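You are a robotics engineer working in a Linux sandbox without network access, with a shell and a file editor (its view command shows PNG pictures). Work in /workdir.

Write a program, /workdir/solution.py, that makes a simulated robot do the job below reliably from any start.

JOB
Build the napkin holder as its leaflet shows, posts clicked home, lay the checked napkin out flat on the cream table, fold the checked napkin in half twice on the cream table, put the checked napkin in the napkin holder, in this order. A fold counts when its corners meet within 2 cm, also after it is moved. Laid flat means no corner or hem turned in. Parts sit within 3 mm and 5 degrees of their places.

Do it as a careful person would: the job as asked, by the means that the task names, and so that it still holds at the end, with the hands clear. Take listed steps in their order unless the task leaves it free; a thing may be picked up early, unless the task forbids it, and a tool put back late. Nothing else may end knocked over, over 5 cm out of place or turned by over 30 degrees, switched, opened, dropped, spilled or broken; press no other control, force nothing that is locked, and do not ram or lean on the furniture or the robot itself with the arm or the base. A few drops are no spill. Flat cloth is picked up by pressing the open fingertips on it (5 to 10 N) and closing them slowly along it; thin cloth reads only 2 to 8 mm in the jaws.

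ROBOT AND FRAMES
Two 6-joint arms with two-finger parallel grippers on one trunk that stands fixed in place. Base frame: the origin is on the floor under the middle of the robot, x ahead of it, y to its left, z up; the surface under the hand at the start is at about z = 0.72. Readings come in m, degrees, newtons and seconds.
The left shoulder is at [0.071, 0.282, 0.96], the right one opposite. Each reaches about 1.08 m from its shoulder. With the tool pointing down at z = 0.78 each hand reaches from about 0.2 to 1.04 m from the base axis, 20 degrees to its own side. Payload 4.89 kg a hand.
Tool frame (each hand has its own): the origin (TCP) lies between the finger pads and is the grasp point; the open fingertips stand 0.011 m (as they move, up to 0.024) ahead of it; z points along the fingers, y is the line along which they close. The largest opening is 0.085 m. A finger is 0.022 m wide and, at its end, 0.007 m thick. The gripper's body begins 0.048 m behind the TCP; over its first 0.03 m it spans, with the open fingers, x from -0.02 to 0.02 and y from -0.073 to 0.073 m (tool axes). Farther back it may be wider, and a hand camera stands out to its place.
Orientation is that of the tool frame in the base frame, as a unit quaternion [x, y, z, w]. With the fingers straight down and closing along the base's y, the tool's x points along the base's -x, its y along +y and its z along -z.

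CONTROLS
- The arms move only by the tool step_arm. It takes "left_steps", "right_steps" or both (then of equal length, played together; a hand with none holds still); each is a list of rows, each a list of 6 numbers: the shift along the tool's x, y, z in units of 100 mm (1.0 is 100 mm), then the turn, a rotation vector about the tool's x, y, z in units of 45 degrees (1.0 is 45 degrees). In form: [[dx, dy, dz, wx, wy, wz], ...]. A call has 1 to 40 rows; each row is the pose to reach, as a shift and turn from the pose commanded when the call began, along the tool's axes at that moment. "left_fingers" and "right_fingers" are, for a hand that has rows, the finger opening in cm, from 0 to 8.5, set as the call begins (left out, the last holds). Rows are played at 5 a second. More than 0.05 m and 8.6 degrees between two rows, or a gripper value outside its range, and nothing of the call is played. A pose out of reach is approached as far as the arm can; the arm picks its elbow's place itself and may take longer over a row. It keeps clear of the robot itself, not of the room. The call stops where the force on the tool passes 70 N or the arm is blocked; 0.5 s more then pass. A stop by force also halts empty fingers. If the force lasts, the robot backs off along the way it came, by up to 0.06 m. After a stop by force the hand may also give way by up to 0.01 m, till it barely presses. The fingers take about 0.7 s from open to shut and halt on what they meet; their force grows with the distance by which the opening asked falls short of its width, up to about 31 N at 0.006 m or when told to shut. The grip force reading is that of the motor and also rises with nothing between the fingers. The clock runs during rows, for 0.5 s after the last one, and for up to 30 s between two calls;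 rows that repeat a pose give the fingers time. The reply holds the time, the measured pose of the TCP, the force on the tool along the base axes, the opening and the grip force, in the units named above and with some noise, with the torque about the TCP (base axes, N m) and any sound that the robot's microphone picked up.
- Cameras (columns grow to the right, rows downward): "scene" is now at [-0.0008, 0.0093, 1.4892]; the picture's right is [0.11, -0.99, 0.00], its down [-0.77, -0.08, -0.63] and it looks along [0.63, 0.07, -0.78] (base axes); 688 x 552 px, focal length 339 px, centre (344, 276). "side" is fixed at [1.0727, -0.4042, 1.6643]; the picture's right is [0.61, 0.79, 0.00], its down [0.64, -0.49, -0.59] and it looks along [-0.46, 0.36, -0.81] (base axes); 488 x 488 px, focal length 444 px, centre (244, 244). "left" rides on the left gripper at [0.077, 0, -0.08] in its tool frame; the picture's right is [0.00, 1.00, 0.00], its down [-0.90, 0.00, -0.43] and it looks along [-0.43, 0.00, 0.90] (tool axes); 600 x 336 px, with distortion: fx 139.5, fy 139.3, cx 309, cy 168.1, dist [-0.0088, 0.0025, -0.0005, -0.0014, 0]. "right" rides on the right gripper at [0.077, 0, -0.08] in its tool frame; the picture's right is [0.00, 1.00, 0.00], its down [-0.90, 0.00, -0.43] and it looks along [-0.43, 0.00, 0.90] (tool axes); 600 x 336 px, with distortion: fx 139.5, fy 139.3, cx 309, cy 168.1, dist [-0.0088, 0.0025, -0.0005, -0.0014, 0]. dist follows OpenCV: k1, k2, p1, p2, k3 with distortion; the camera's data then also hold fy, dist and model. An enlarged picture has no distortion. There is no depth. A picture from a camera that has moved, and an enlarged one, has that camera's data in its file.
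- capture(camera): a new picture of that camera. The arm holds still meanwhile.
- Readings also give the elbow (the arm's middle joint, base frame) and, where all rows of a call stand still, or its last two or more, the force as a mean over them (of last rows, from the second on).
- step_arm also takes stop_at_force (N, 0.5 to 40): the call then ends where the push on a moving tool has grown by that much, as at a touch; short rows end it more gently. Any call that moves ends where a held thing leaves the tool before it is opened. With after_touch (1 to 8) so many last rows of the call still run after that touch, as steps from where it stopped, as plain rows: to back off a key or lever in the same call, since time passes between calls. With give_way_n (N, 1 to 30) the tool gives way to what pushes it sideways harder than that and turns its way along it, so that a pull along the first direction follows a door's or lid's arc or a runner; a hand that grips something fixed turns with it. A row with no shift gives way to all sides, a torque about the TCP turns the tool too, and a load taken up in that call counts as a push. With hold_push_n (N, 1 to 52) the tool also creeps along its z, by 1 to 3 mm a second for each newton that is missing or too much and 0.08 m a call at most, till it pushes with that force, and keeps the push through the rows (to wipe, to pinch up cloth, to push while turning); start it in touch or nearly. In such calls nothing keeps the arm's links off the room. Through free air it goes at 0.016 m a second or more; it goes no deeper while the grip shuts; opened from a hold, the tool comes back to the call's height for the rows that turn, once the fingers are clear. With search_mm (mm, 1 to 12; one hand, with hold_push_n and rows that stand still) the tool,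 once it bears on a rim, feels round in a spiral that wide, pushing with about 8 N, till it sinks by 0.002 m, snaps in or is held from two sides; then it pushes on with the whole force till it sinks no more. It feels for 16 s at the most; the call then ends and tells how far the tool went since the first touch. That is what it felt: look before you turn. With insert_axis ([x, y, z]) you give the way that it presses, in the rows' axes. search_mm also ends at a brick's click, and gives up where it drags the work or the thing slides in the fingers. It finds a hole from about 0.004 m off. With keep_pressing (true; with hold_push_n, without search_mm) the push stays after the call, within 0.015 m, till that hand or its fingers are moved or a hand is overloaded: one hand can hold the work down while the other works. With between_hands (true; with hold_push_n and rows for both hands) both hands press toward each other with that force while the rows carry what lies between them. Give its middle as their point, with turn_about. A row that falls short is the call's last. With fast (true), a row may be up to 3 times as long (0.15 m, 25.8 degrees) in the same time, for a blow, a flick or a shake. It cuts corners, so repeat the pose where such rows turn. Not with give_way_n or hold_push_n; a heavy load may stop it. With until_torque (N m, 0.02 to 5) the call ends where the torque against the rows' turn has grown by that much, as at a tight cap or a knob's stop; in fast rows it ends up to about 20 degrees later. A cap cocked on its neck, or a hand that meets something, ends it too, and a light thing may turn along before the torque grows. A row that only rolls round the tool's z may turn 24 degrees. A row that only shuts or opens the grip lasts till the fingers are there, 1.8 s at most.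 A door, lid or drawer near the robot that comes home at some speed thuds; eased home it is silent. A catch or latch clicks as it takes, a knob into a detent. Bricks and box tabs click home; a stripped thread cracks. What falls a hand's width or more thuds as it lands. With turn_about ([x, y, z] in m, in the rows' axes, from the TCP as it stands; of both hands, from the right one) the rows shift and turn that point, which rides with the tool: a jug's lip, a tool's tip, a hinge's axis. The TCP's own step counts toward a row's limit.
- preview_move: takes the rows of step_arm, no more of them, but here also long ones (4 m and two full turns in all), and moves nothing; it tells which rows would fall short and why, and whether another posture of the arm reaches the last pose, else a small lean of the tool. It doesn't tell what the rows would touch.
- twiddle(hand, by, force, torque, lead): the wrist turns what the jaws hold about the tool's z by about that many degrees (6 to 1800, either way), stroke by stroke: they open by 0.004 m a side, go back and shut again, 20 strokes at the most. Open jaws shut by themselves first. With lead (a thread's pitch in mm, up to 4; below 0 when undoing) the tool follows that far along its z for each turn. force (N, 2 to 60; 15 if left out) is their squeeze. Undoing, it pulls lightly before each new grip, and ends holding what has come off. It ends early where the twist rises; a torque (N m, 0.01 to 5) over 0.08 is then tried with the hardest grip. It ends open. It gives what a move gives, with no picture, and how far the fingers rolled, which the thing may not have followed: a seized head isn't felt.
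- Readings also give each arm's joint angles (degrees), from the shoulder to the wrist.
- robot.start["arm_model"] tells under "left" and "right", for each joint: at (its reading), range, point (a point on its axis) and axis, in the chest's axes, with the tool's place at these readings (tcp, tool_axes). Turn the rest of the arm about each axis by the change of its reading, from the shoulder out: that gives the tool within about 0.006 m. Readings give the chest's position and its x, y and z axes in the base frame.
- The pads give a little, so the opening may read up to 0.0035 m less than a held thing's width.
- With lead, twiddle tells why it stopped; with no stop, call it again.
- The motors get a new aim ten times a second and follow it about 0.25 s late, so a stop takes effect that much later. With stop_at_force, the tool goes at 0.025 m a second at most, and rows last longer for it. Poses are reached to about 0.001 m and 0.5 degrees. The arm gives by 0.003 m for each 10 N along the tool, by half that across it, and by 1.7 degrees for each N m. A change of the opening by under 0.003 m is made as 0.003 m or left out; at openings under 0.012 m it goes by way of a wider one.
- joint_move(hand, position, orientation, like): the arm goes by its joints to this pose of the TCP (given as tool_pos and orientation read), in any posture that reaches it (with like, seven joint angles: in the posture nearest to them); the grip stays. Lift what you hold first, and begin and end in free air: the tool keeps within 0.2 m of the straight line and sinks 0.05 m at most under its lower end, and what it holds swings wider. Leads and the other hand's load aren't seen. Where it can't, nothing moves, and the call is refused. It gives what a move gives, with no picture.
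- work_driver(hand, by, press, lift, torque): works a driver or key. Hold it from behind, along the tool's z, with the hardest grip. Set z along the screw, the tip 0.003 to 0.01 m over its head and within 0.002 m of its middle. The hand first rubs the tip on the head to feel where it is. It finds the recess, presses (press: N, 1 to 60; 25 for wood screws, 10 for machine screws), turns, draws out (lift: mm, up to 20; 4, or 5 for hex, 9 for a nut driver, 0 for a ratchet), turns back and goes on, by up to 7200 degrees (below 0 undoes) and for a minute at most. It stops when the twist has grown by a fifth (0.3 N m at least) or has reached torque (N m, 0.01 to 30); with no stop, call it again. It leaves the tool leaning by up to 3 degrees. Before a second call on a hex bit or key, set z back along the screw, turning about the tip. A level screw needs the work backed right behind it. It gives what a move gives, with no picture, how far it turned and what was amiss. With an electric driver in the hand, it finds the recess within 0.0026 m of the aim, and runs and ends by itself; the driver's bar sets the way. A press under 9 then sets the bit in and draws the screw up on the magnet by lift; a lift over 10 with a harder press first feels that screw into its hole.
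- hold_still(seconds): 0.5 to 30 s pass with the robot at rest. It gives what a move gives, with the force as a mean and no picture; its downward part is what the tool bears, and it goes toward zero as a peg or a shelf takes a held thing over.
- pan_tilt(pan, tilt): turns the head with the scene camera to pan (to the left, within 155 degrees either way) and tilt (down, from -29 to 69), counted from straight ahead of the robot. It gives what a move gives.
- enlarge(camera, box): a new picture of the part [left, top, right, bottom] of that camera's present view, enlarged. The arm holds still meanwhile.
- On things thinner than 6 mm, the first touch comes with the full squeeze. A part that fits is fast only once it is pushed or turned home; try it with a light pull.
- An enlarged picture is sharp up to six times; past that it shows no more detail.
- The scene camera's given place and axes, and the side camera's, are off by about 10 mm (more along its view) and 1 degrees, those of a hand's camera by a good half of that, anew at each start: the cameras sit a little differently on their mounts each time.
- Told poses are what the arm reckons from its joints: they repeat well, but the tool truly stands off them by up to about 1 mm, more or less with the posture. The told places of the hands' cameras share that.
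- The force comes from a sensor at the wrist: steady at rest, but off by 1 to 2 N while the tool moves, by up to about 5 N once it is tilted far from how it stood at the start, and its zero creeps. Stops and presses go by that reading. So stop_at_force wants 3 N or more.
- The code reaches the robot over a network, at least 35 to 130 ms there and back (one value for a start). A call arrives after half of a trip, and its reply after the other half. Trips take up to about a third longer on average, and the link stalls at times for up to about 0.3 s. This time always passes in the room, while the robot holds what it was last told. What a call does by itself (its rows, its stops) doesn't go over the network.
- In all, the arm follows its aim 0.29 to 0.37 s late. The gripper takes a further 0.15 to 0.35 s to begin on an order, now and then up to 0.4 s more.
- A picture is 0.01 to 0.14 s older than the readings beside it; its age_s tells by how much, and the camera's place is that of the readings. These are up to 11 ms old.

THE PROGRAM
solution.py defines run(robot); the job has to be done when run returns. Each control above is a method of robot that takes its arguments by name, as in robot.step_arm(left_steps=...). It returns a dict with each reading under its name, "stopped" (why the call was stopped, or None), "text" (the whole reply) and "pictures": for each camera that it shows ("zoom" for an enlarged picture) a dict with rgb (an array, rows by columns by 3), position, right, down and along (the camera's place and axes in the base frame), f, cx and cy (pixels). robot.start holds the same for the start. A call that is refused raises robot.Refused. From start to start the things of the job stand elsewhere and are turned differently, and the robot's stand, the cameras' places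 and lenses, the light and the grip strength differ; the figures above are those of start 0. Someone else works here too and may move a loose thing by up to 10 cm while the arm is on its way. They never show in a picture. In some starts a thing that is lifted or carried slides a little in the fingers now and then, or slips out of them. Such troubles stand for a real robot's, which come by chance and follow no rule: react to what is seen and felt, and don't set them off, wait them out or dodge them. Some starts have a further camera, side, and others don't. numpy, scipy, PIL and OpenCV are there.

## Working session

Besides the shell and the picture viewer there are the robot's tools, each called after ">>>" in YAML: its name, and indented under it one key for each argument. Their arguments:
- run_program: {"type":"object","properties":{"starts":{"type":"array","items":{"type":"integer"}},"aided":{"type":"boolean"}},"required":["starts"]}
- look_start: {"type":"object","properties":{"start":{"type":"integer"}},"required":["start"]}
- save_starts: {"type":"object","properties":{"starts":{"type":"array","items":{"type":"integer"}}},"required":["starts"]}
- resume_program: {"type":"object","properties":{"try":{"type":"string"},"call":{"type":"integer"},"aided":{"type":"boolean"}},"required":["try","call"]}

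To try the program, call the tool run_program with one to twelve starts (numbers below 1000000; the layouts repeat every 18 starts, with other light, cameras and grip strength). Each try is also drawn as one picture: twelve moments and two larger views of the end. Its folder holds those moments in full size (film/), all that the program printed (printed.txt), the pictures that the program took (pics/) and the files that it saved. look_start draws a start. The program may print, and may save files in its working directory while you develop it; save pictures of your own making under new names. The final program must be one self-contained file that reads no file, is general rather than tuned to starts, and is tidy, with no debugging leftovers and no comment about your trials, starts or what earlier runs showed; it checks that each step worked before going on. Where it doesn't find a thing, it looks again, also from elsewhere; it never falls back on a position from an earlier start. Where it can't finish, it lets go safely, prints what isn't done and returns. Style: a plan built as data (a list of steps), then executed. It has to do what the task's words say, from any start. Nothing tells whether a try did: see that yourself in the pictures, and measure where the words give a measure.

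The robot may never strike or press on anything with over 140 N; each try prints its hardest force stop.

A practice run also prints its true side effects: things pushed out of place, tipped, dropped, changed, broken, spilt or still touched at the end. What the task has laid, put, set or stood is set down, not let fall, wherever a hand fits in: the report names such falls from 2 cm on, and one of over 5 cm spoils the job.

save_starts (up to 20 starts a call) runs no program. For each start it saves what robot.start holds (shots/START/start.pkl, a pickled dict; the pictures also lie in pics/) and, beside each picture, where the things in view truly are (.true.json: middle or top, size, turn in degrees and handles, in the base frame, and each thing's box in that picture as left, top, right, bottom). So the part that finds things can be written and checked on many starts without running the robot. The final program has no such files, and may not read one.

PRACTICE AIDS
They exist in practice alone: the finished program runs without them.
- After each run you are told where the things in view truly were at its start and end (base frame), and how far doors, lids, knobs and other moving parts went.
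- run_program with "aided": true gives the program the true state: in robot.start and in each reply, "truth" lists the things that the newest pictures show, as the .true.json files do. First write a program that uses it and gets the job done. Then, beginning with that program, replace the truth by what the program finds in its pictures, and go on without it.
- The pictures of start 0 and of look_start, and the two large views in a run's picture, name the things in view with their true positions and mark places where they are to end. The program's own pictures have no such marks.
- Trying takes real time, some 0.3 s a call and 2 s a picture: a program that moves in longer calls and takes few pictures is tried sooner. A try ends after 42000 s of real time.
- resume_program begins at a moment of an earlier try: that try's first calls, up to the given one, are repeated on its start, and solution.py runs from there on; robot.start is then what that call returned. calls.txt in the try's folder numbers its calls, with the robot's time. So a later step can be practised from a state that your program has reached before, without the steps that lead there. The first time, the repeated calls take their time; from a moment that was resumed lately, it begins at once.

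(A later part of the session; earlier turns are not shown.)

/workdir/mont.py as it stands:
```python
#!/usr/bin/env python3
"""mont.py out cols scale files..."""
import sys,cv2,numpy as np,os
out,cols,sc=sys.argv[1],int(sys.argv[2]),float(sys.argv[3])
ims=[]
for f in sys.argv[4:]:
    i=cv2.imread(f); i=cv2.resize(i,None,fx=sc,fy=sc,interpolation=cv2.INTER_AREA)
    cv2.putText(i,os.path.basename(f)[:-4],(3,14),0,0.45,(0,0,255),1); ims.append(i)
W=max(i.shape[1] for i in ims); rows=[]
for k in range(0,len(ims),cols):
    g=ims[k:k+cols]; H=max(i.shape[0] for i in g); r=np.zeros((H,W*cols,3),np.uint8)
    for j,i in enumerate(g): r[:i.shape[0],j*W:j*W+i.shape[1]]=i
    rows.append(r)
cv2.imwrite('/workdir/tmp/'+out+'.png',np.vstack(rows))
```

View /workdir/tmp/out.png

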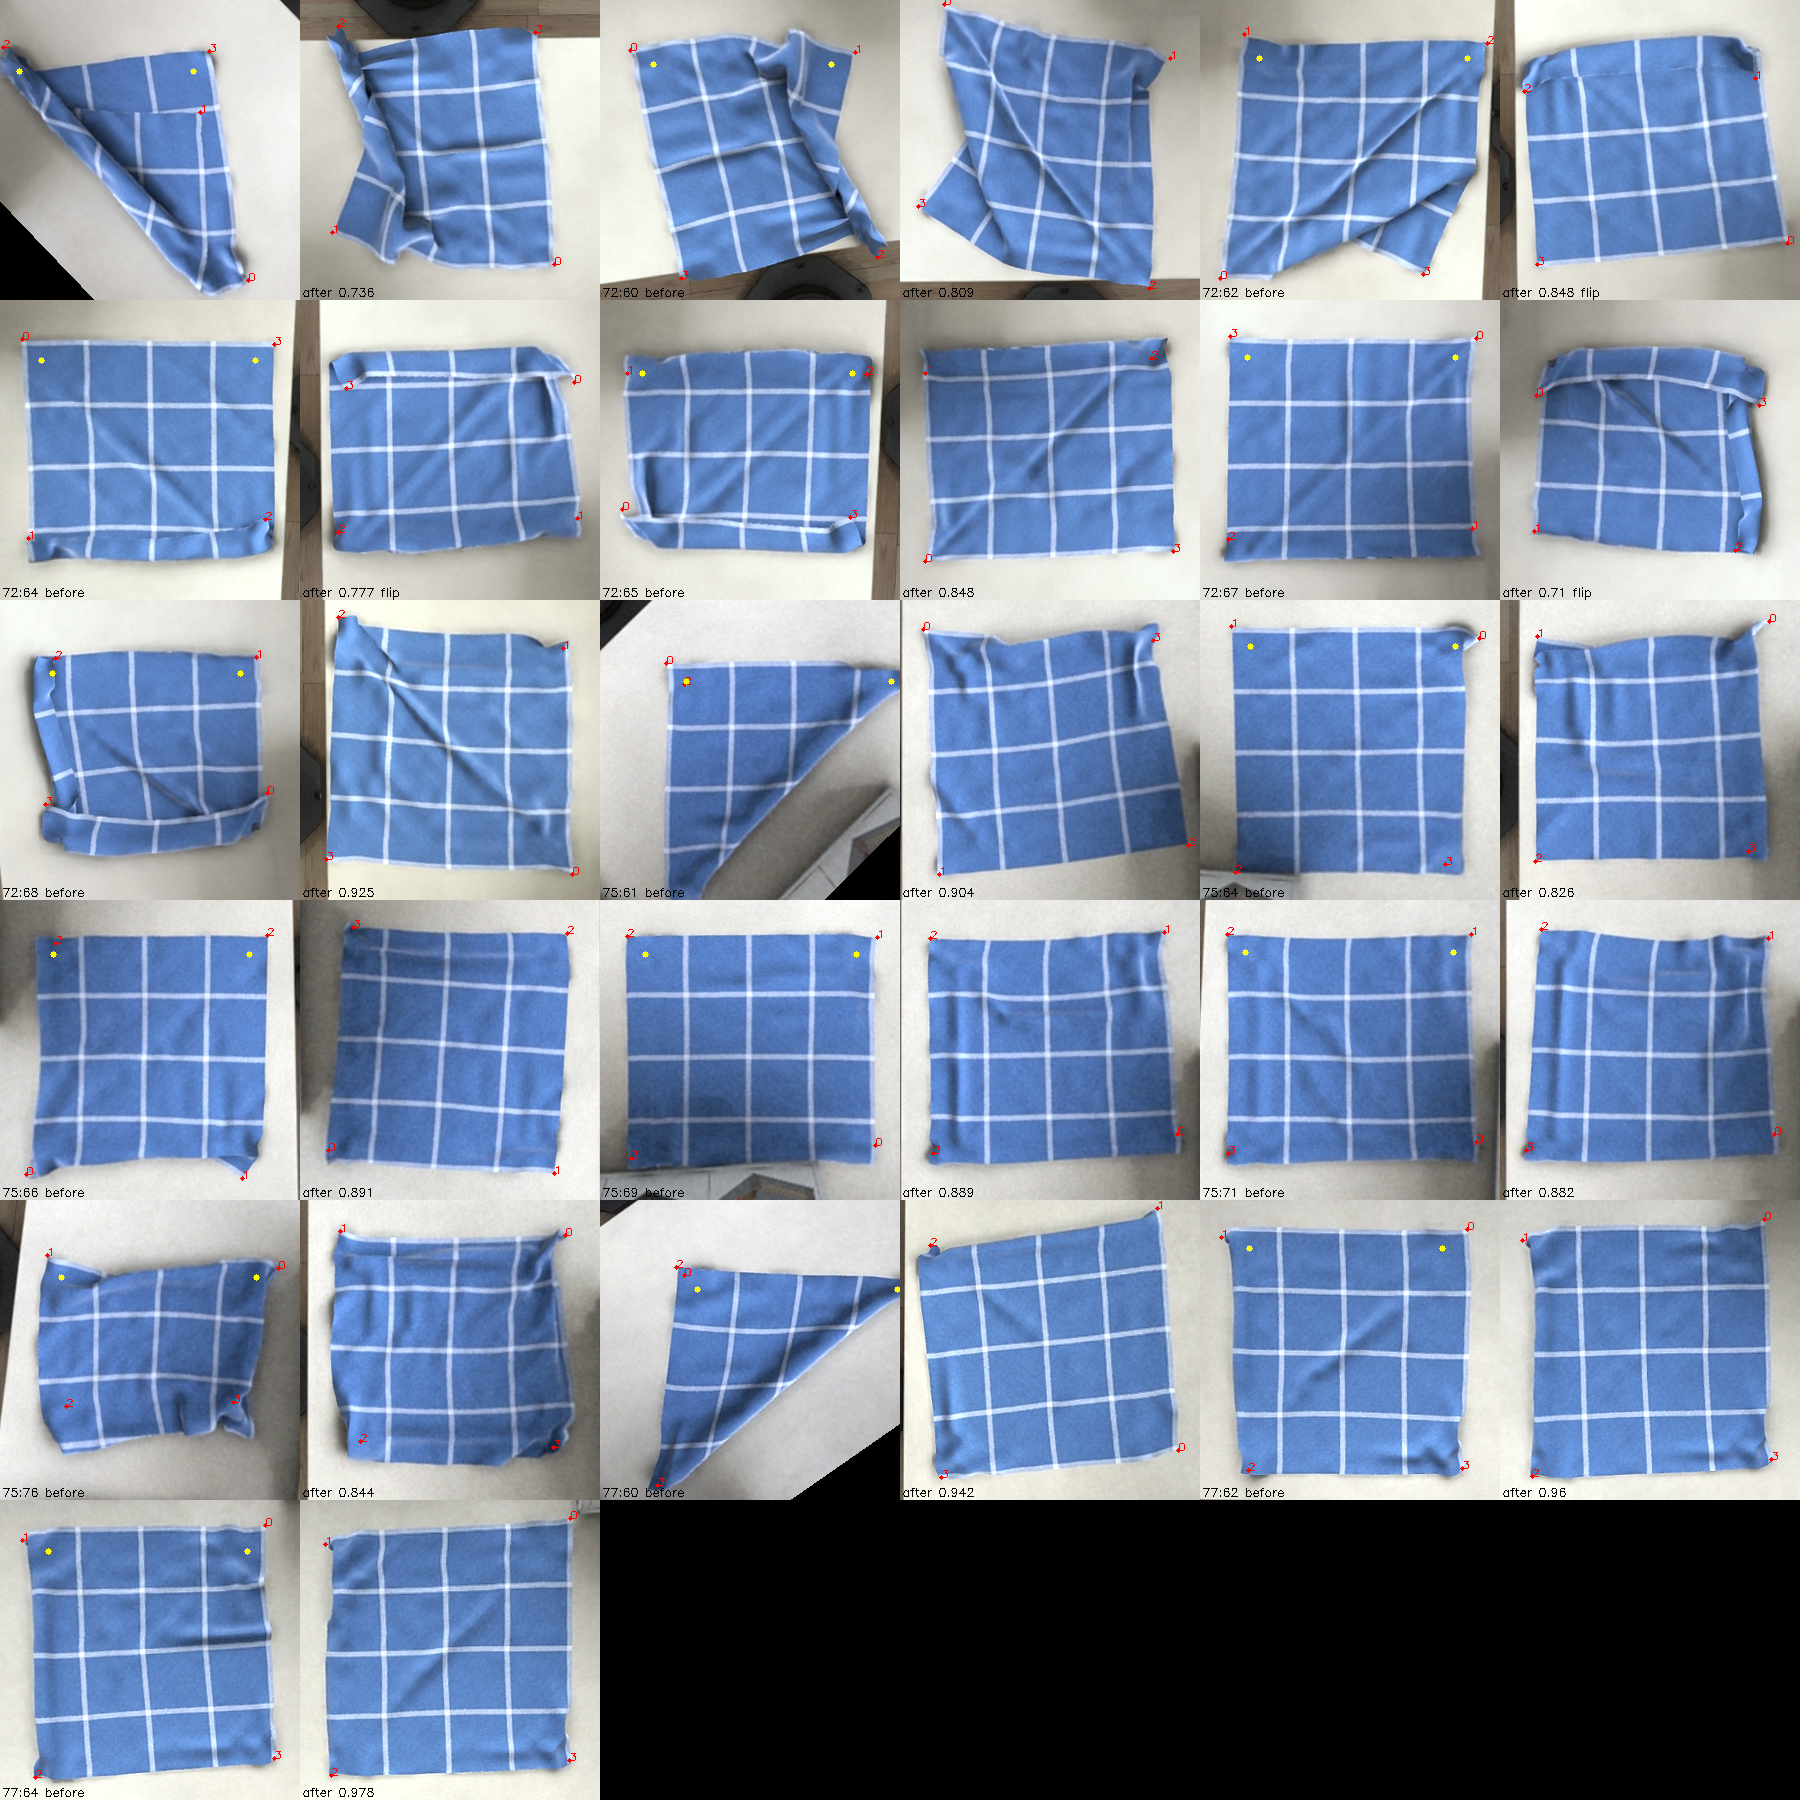

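```bash
cd /workdir && ls runs/060_start72/s*.jpg | tail -12; ./mont.py out 4 1.0 $(ls runs/060_start72/s*_{shut,down,in}.jpg runs/060_start72/s*l_hang.jpg runs/060_start72/s*r_hang.jpg | sort) runs/060_start72/c07{2,3}.jpg
```

```text
runs/060_start72/s520r_laid.jpg
runs/060_start72/s583l_shut.jpg
runs/060_start72/s584r_shut.jpg
runs/060_start72/s587l_hang.jpg
runs/060_start72/s589l_down.jpg
runs/060_start72/s604l_shut.jpg
runs/060_start72/s605r_shut.jpg
runs/060_start72/s607l_hang.jpg
runs/060_start72/s609l_down.jpg
runs/060_start72/s625r_shut.jpg
runs/060_start72/s627r_hang.jpg
runs/060_start72/s629r_in.jpg
```

View /workdir/tmp/out.png

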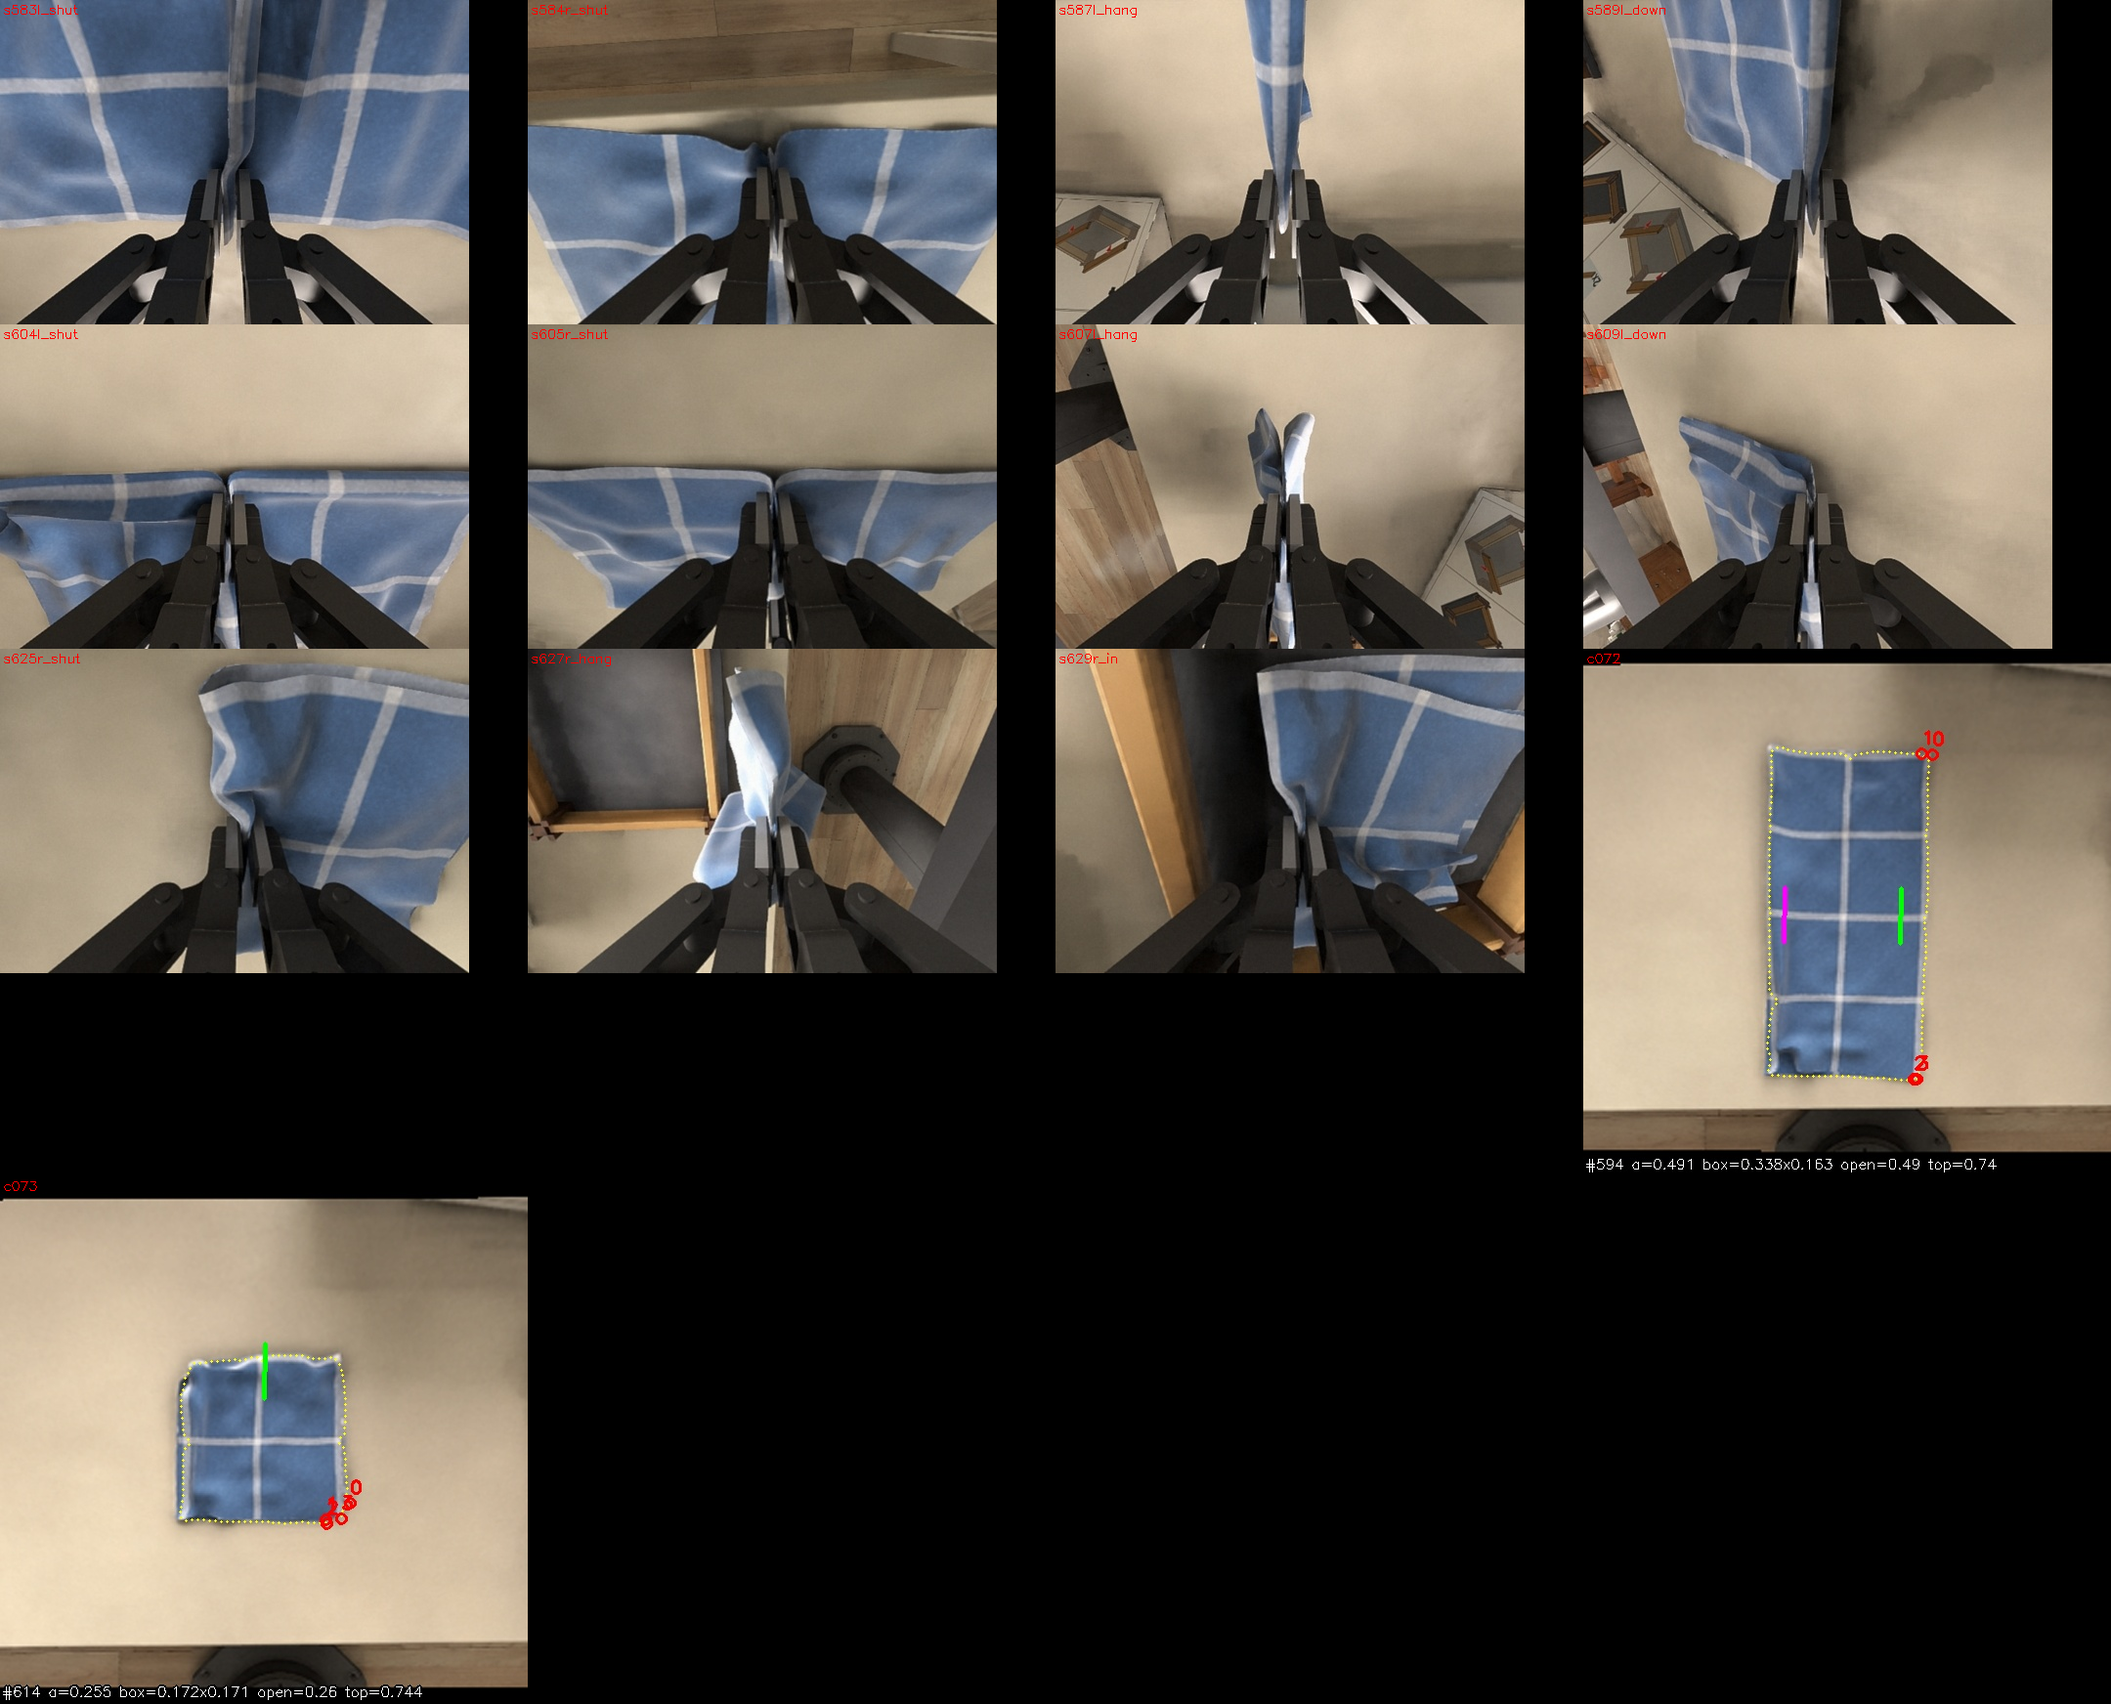

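```bash
cd /workdir && sed -n 703,730p runs/060_start81/log.txt | sed 's/stops so far: 2, the hardest at 147 N//' | cut -c1-260; ./mont.py out 4 0.9 runs/060_start81/c068.jpg $(ls runs/060_start81/s48*hang.* | head -2) runs/060_start81/c069.jpg
```

```text
#466 t=860.0 real=1955 step_arm {'right_steps': 5} | r [0.2831, -0.0591, 0.8338] F[-0.4, 0.2, 0.1] o=0.071 g=0.1 
#467 t=861.7 real=1963 step_arm {'right_steps': 3, 'right_fingers': 5.0} | r [0.283, -0.0593, 0.8337] F[-0.5, 0.5, 0.2] o=0.0495 g=0.0 
#468 t=863.0 real=1970 step_arm {'right_steps': 3} | r [0.2879, -0.0634, 0.766] F[-0.6, 0.6, 0.1] o=0.0495 g=0.2 
#469 t=864.6 real=1979 step_arm {'stop_at_force': 6, 'right_steps': 5} | r [0.2883, -0.0633, 0.7432] F[-0.5, 0.0, 0.4] o=0.0495 g=0.1 
#470 t=866.1 real=1987 step_arm {'hold_push_n': 2.5, 'right_steps': 4} | r [0.2879, -0.0633, 0.7408] F[-0.6, 0.0, 3.0] o=0.0495 g=0.0 
#471 t=869.2 real=2003 step_arm {'hold_push_n': 2.5, 'right_steps': 5, 'right_fingers': 0.8} | r [0.288, -0.0631, 0.7445] F[-1.1, -0.7, 3.2] o=0.0066 g=0.3 
#472 t=870.8 real=2013 step_arm {'right_steps': 5, 'right_fingers': 0.0} | r [0.2878, -0.0632, 0.7454] F[-0.8, 0.6, 0.2] o=0.0023 g=23.8 
   >> pinch [(0.0023, 23.8)]
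#473 t=872.5 real=2026 step_arm {'hold_push_n': 6, 'right_steps': 5} | r [0.2882, -0.063, 0.7444] F[-1.6, -1.1, 5.7] o=0.0023 g=24.6 
#474 t=874.6 real=2037 step_arm {'hold_push_n': 6, 'right_steps': 7, 'right_fingers': 7.000000000000001} | r [0.2844, -0.0595, 0.7385] F[-0.4, 0.0, -0.1] o=0.0706 g=0.0 
#475 t=876.2 real=2046 step_arm {'right_steps': 5} | r [0.2839, -0.0599, 0.8383] F[-0.2, 0.2, -0.1] o=0.0706 g=0.0 
#476 t=877.9 real=2055 step_arm {'right_steps': 3, 'right_fingers': 5.0} | r [0.2838, -0.0597, 0.8384] F[-0.4, 0.0, -0.1] o=0.0503 g=0.1 
#477 t=879.4 real=2062 step_arm {'right_steps': 4} | r [0.2883, -0.0636, 0.766] F[-0.4, 0.2, 0.1] o=0.0503 g=0.0 
#478 t=881.0 real=2070 step_arm {'stop_at_force': 6, 'right_steps': 5} | r [0.2881, -0.063, 0.7427] F[-0.3, 0.1, -0.1] o=0.0503 g=0.0 
#479 t=882.5 real=2079 step_arm {'hold_push_n': 2, 'right_steps': 4} | r [0.288, -0.0629, 0.7411] F[-0.4, 0.3, 0.3] o=0.0503 g=0.1 
#480 t=884.7 real=2092 step_arm {'hold_push_n': 2, 'right_steps': 5, 'right_fingers': 0.8} | r [0.2879, -0.0629, 0.7443] F[-1.0, -0.1, 3.3] o=0.0055 g=0.1 
#481 t=886.4 real=2101 step_arm {'right_steps': 5, 'right_fingers': 0.0} | r [0.2879, -0.0628, 0.7444] F[-0.1, 0.6, 0.2] o=0.0023 g=27.3 
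   >> pinch [(0.0023, 27.3)]
#482 t=891.2 real=2132 step_arm {'left_steps': 20, 'right_steps': 20} | l [0.3159, 0.3243, 1.1189] F[0.2, -0.2, -1.5] o=0.0023 g=27.1 | r [0.5519, 0.3195, 1.1205] F[-1.0, 0.7, 0.2] o=0.0023 g=26.7 
#483 t=892.7 real=2141 step_arm {'stop_at_force': 3, 'left_steps': 6, 'right_steps': 6} | l [0.3066, 0.3249, 1.1188] F[2.0, 0.3, -1.1] o=0.0023 g=26.4 | r [0.561, 0.3196, 1.12] F[-2.9, 0.4, 0.7] o=0.0023 g=26.2  / stopped in row 4 (left hand): the force on the
   >> span 0.24 0.259
#484 t=892.7 real=2141 enlarge {'camera': 'side', 'box': [167, 124, 453, 410]} 
#485 t=892.7 real=2142 enlarge {'camera': 'scene', 'box': [116, 134, 408, 369]} 
#486 t=897.7 real=2173 step_arm {'left_steps': 21, 'right_steps': 21} | l [0.3095, -0.0728, 0.7508] F[0.3, 0.4, -0.8] o=0.0023 g=26.6 | r [0.561, -0.0693, 0.7511] F[-0.7, 0.8, -0.1] o=0.0023 g=26.9 
#487 t=897.7 real=2174 enlarge {'camera': 'left', 'box': [195, 90, 425, 280]} 
   >> laid o 0.0023 [[569, -76, 14], [555, 168, 9], [583, -86, 33], [288, -95, 16]] d [244, 257, 296, 282, 26, 375] tool [[30, -7, 15]]
#488 t=897.7 real=2174 enlarge {'camera': 'right', 'box': [195, 90, 425, 280]} 
   >> laid o 0.0023 [[569, -76, 14], [555, 168, 9], [583, -86, 33], [288, -95, 16]] d [244, 257, 296, 282, 26, 375] tool [[10, 0, 17], [28, -1, -2]]
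```

View /workdir/tmp/out.png

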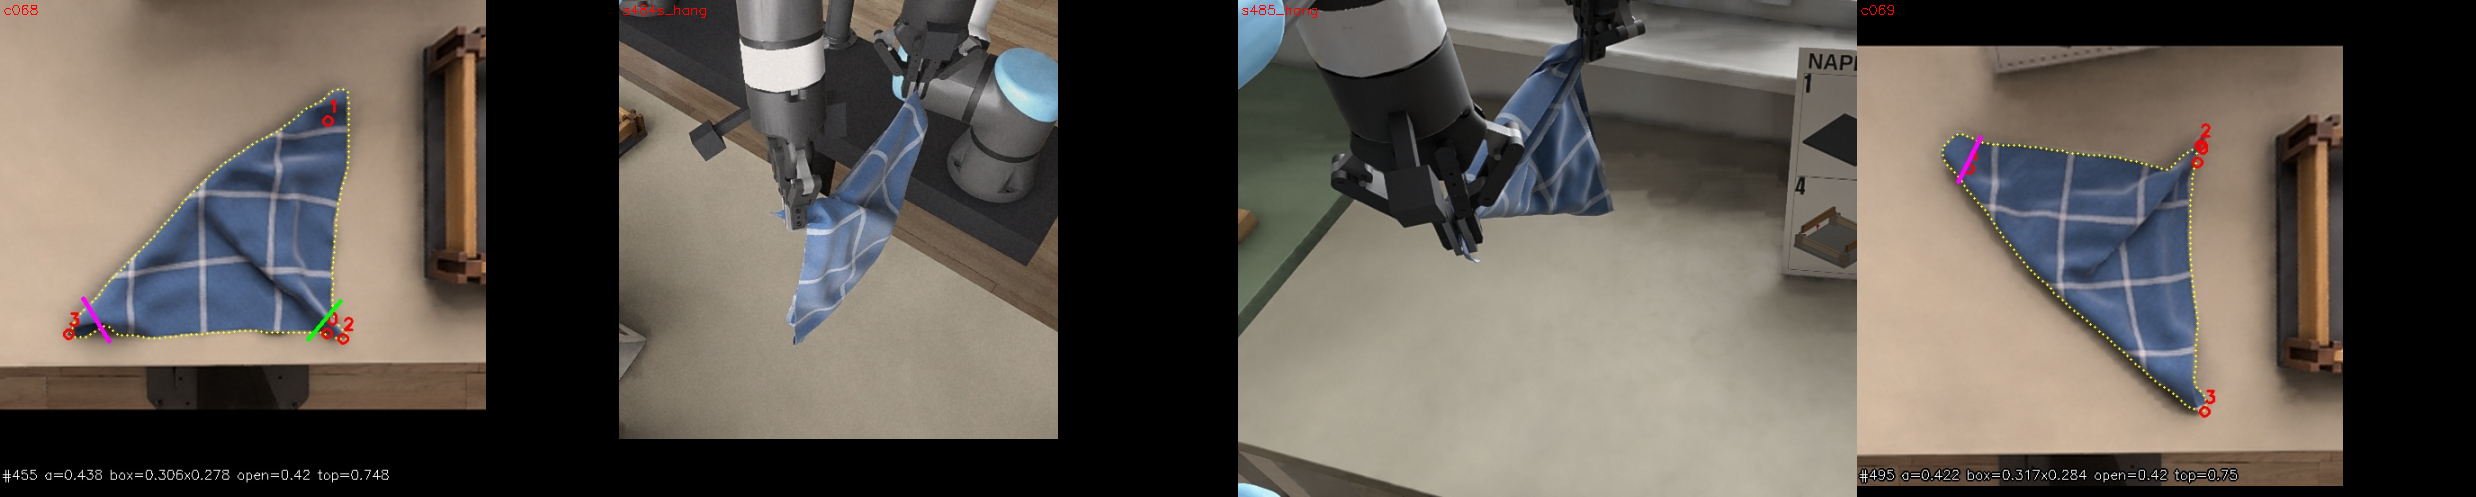

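```bash
cd /workdir && wc -l src/*.py
```

```text
   263 src/bench.py
   410 src/build.py
    74 src/cl0.py
    52 src/cl1.py
   542 src/cloth.py
   230 src/core.py
    50 src/d1.py
   114 src/dev.py
    82 src/dev0.py
    21 src/e1.py
    24 src/e10.py
    18 src/e11.py
    19 src/e12.py
    40 src/e13.py
    37 src/e14.py
    27 src/e15.py
    42 src/e16.py
    38 src/e17.py
    42 src/e18.py
    31 src/e19.py
    16 src/e2.py
    48 src/e20.py
    16 src/e21.py
    79 src/e22.py
     5 src/e23.py
    59 src/e24.py
    98 src/e25.py
   102 src/e26.py
    12 src/e27.py
    80 src/e28.py
     8 src/e29.py
    26 src/e3.py
    17 src/e4.py
    19 src/e5.py
    14 src/e6.py
    36 src/e7.py
    35 src/e8.py
    17 src/e9.py
    72 src/eye.py
    92 src/face.py
   158 src/find.py
   154 src/fit.py
   258 src/flat.py
   214 src/fold.py
   260 src/hands.py
    14 src/m1.py
    14 src/m2.py
    66 src/main.py
   113 src/outline.py
    75 src/page.py
    78 src/room.py
    34 src/rs.py
  4445 total
```

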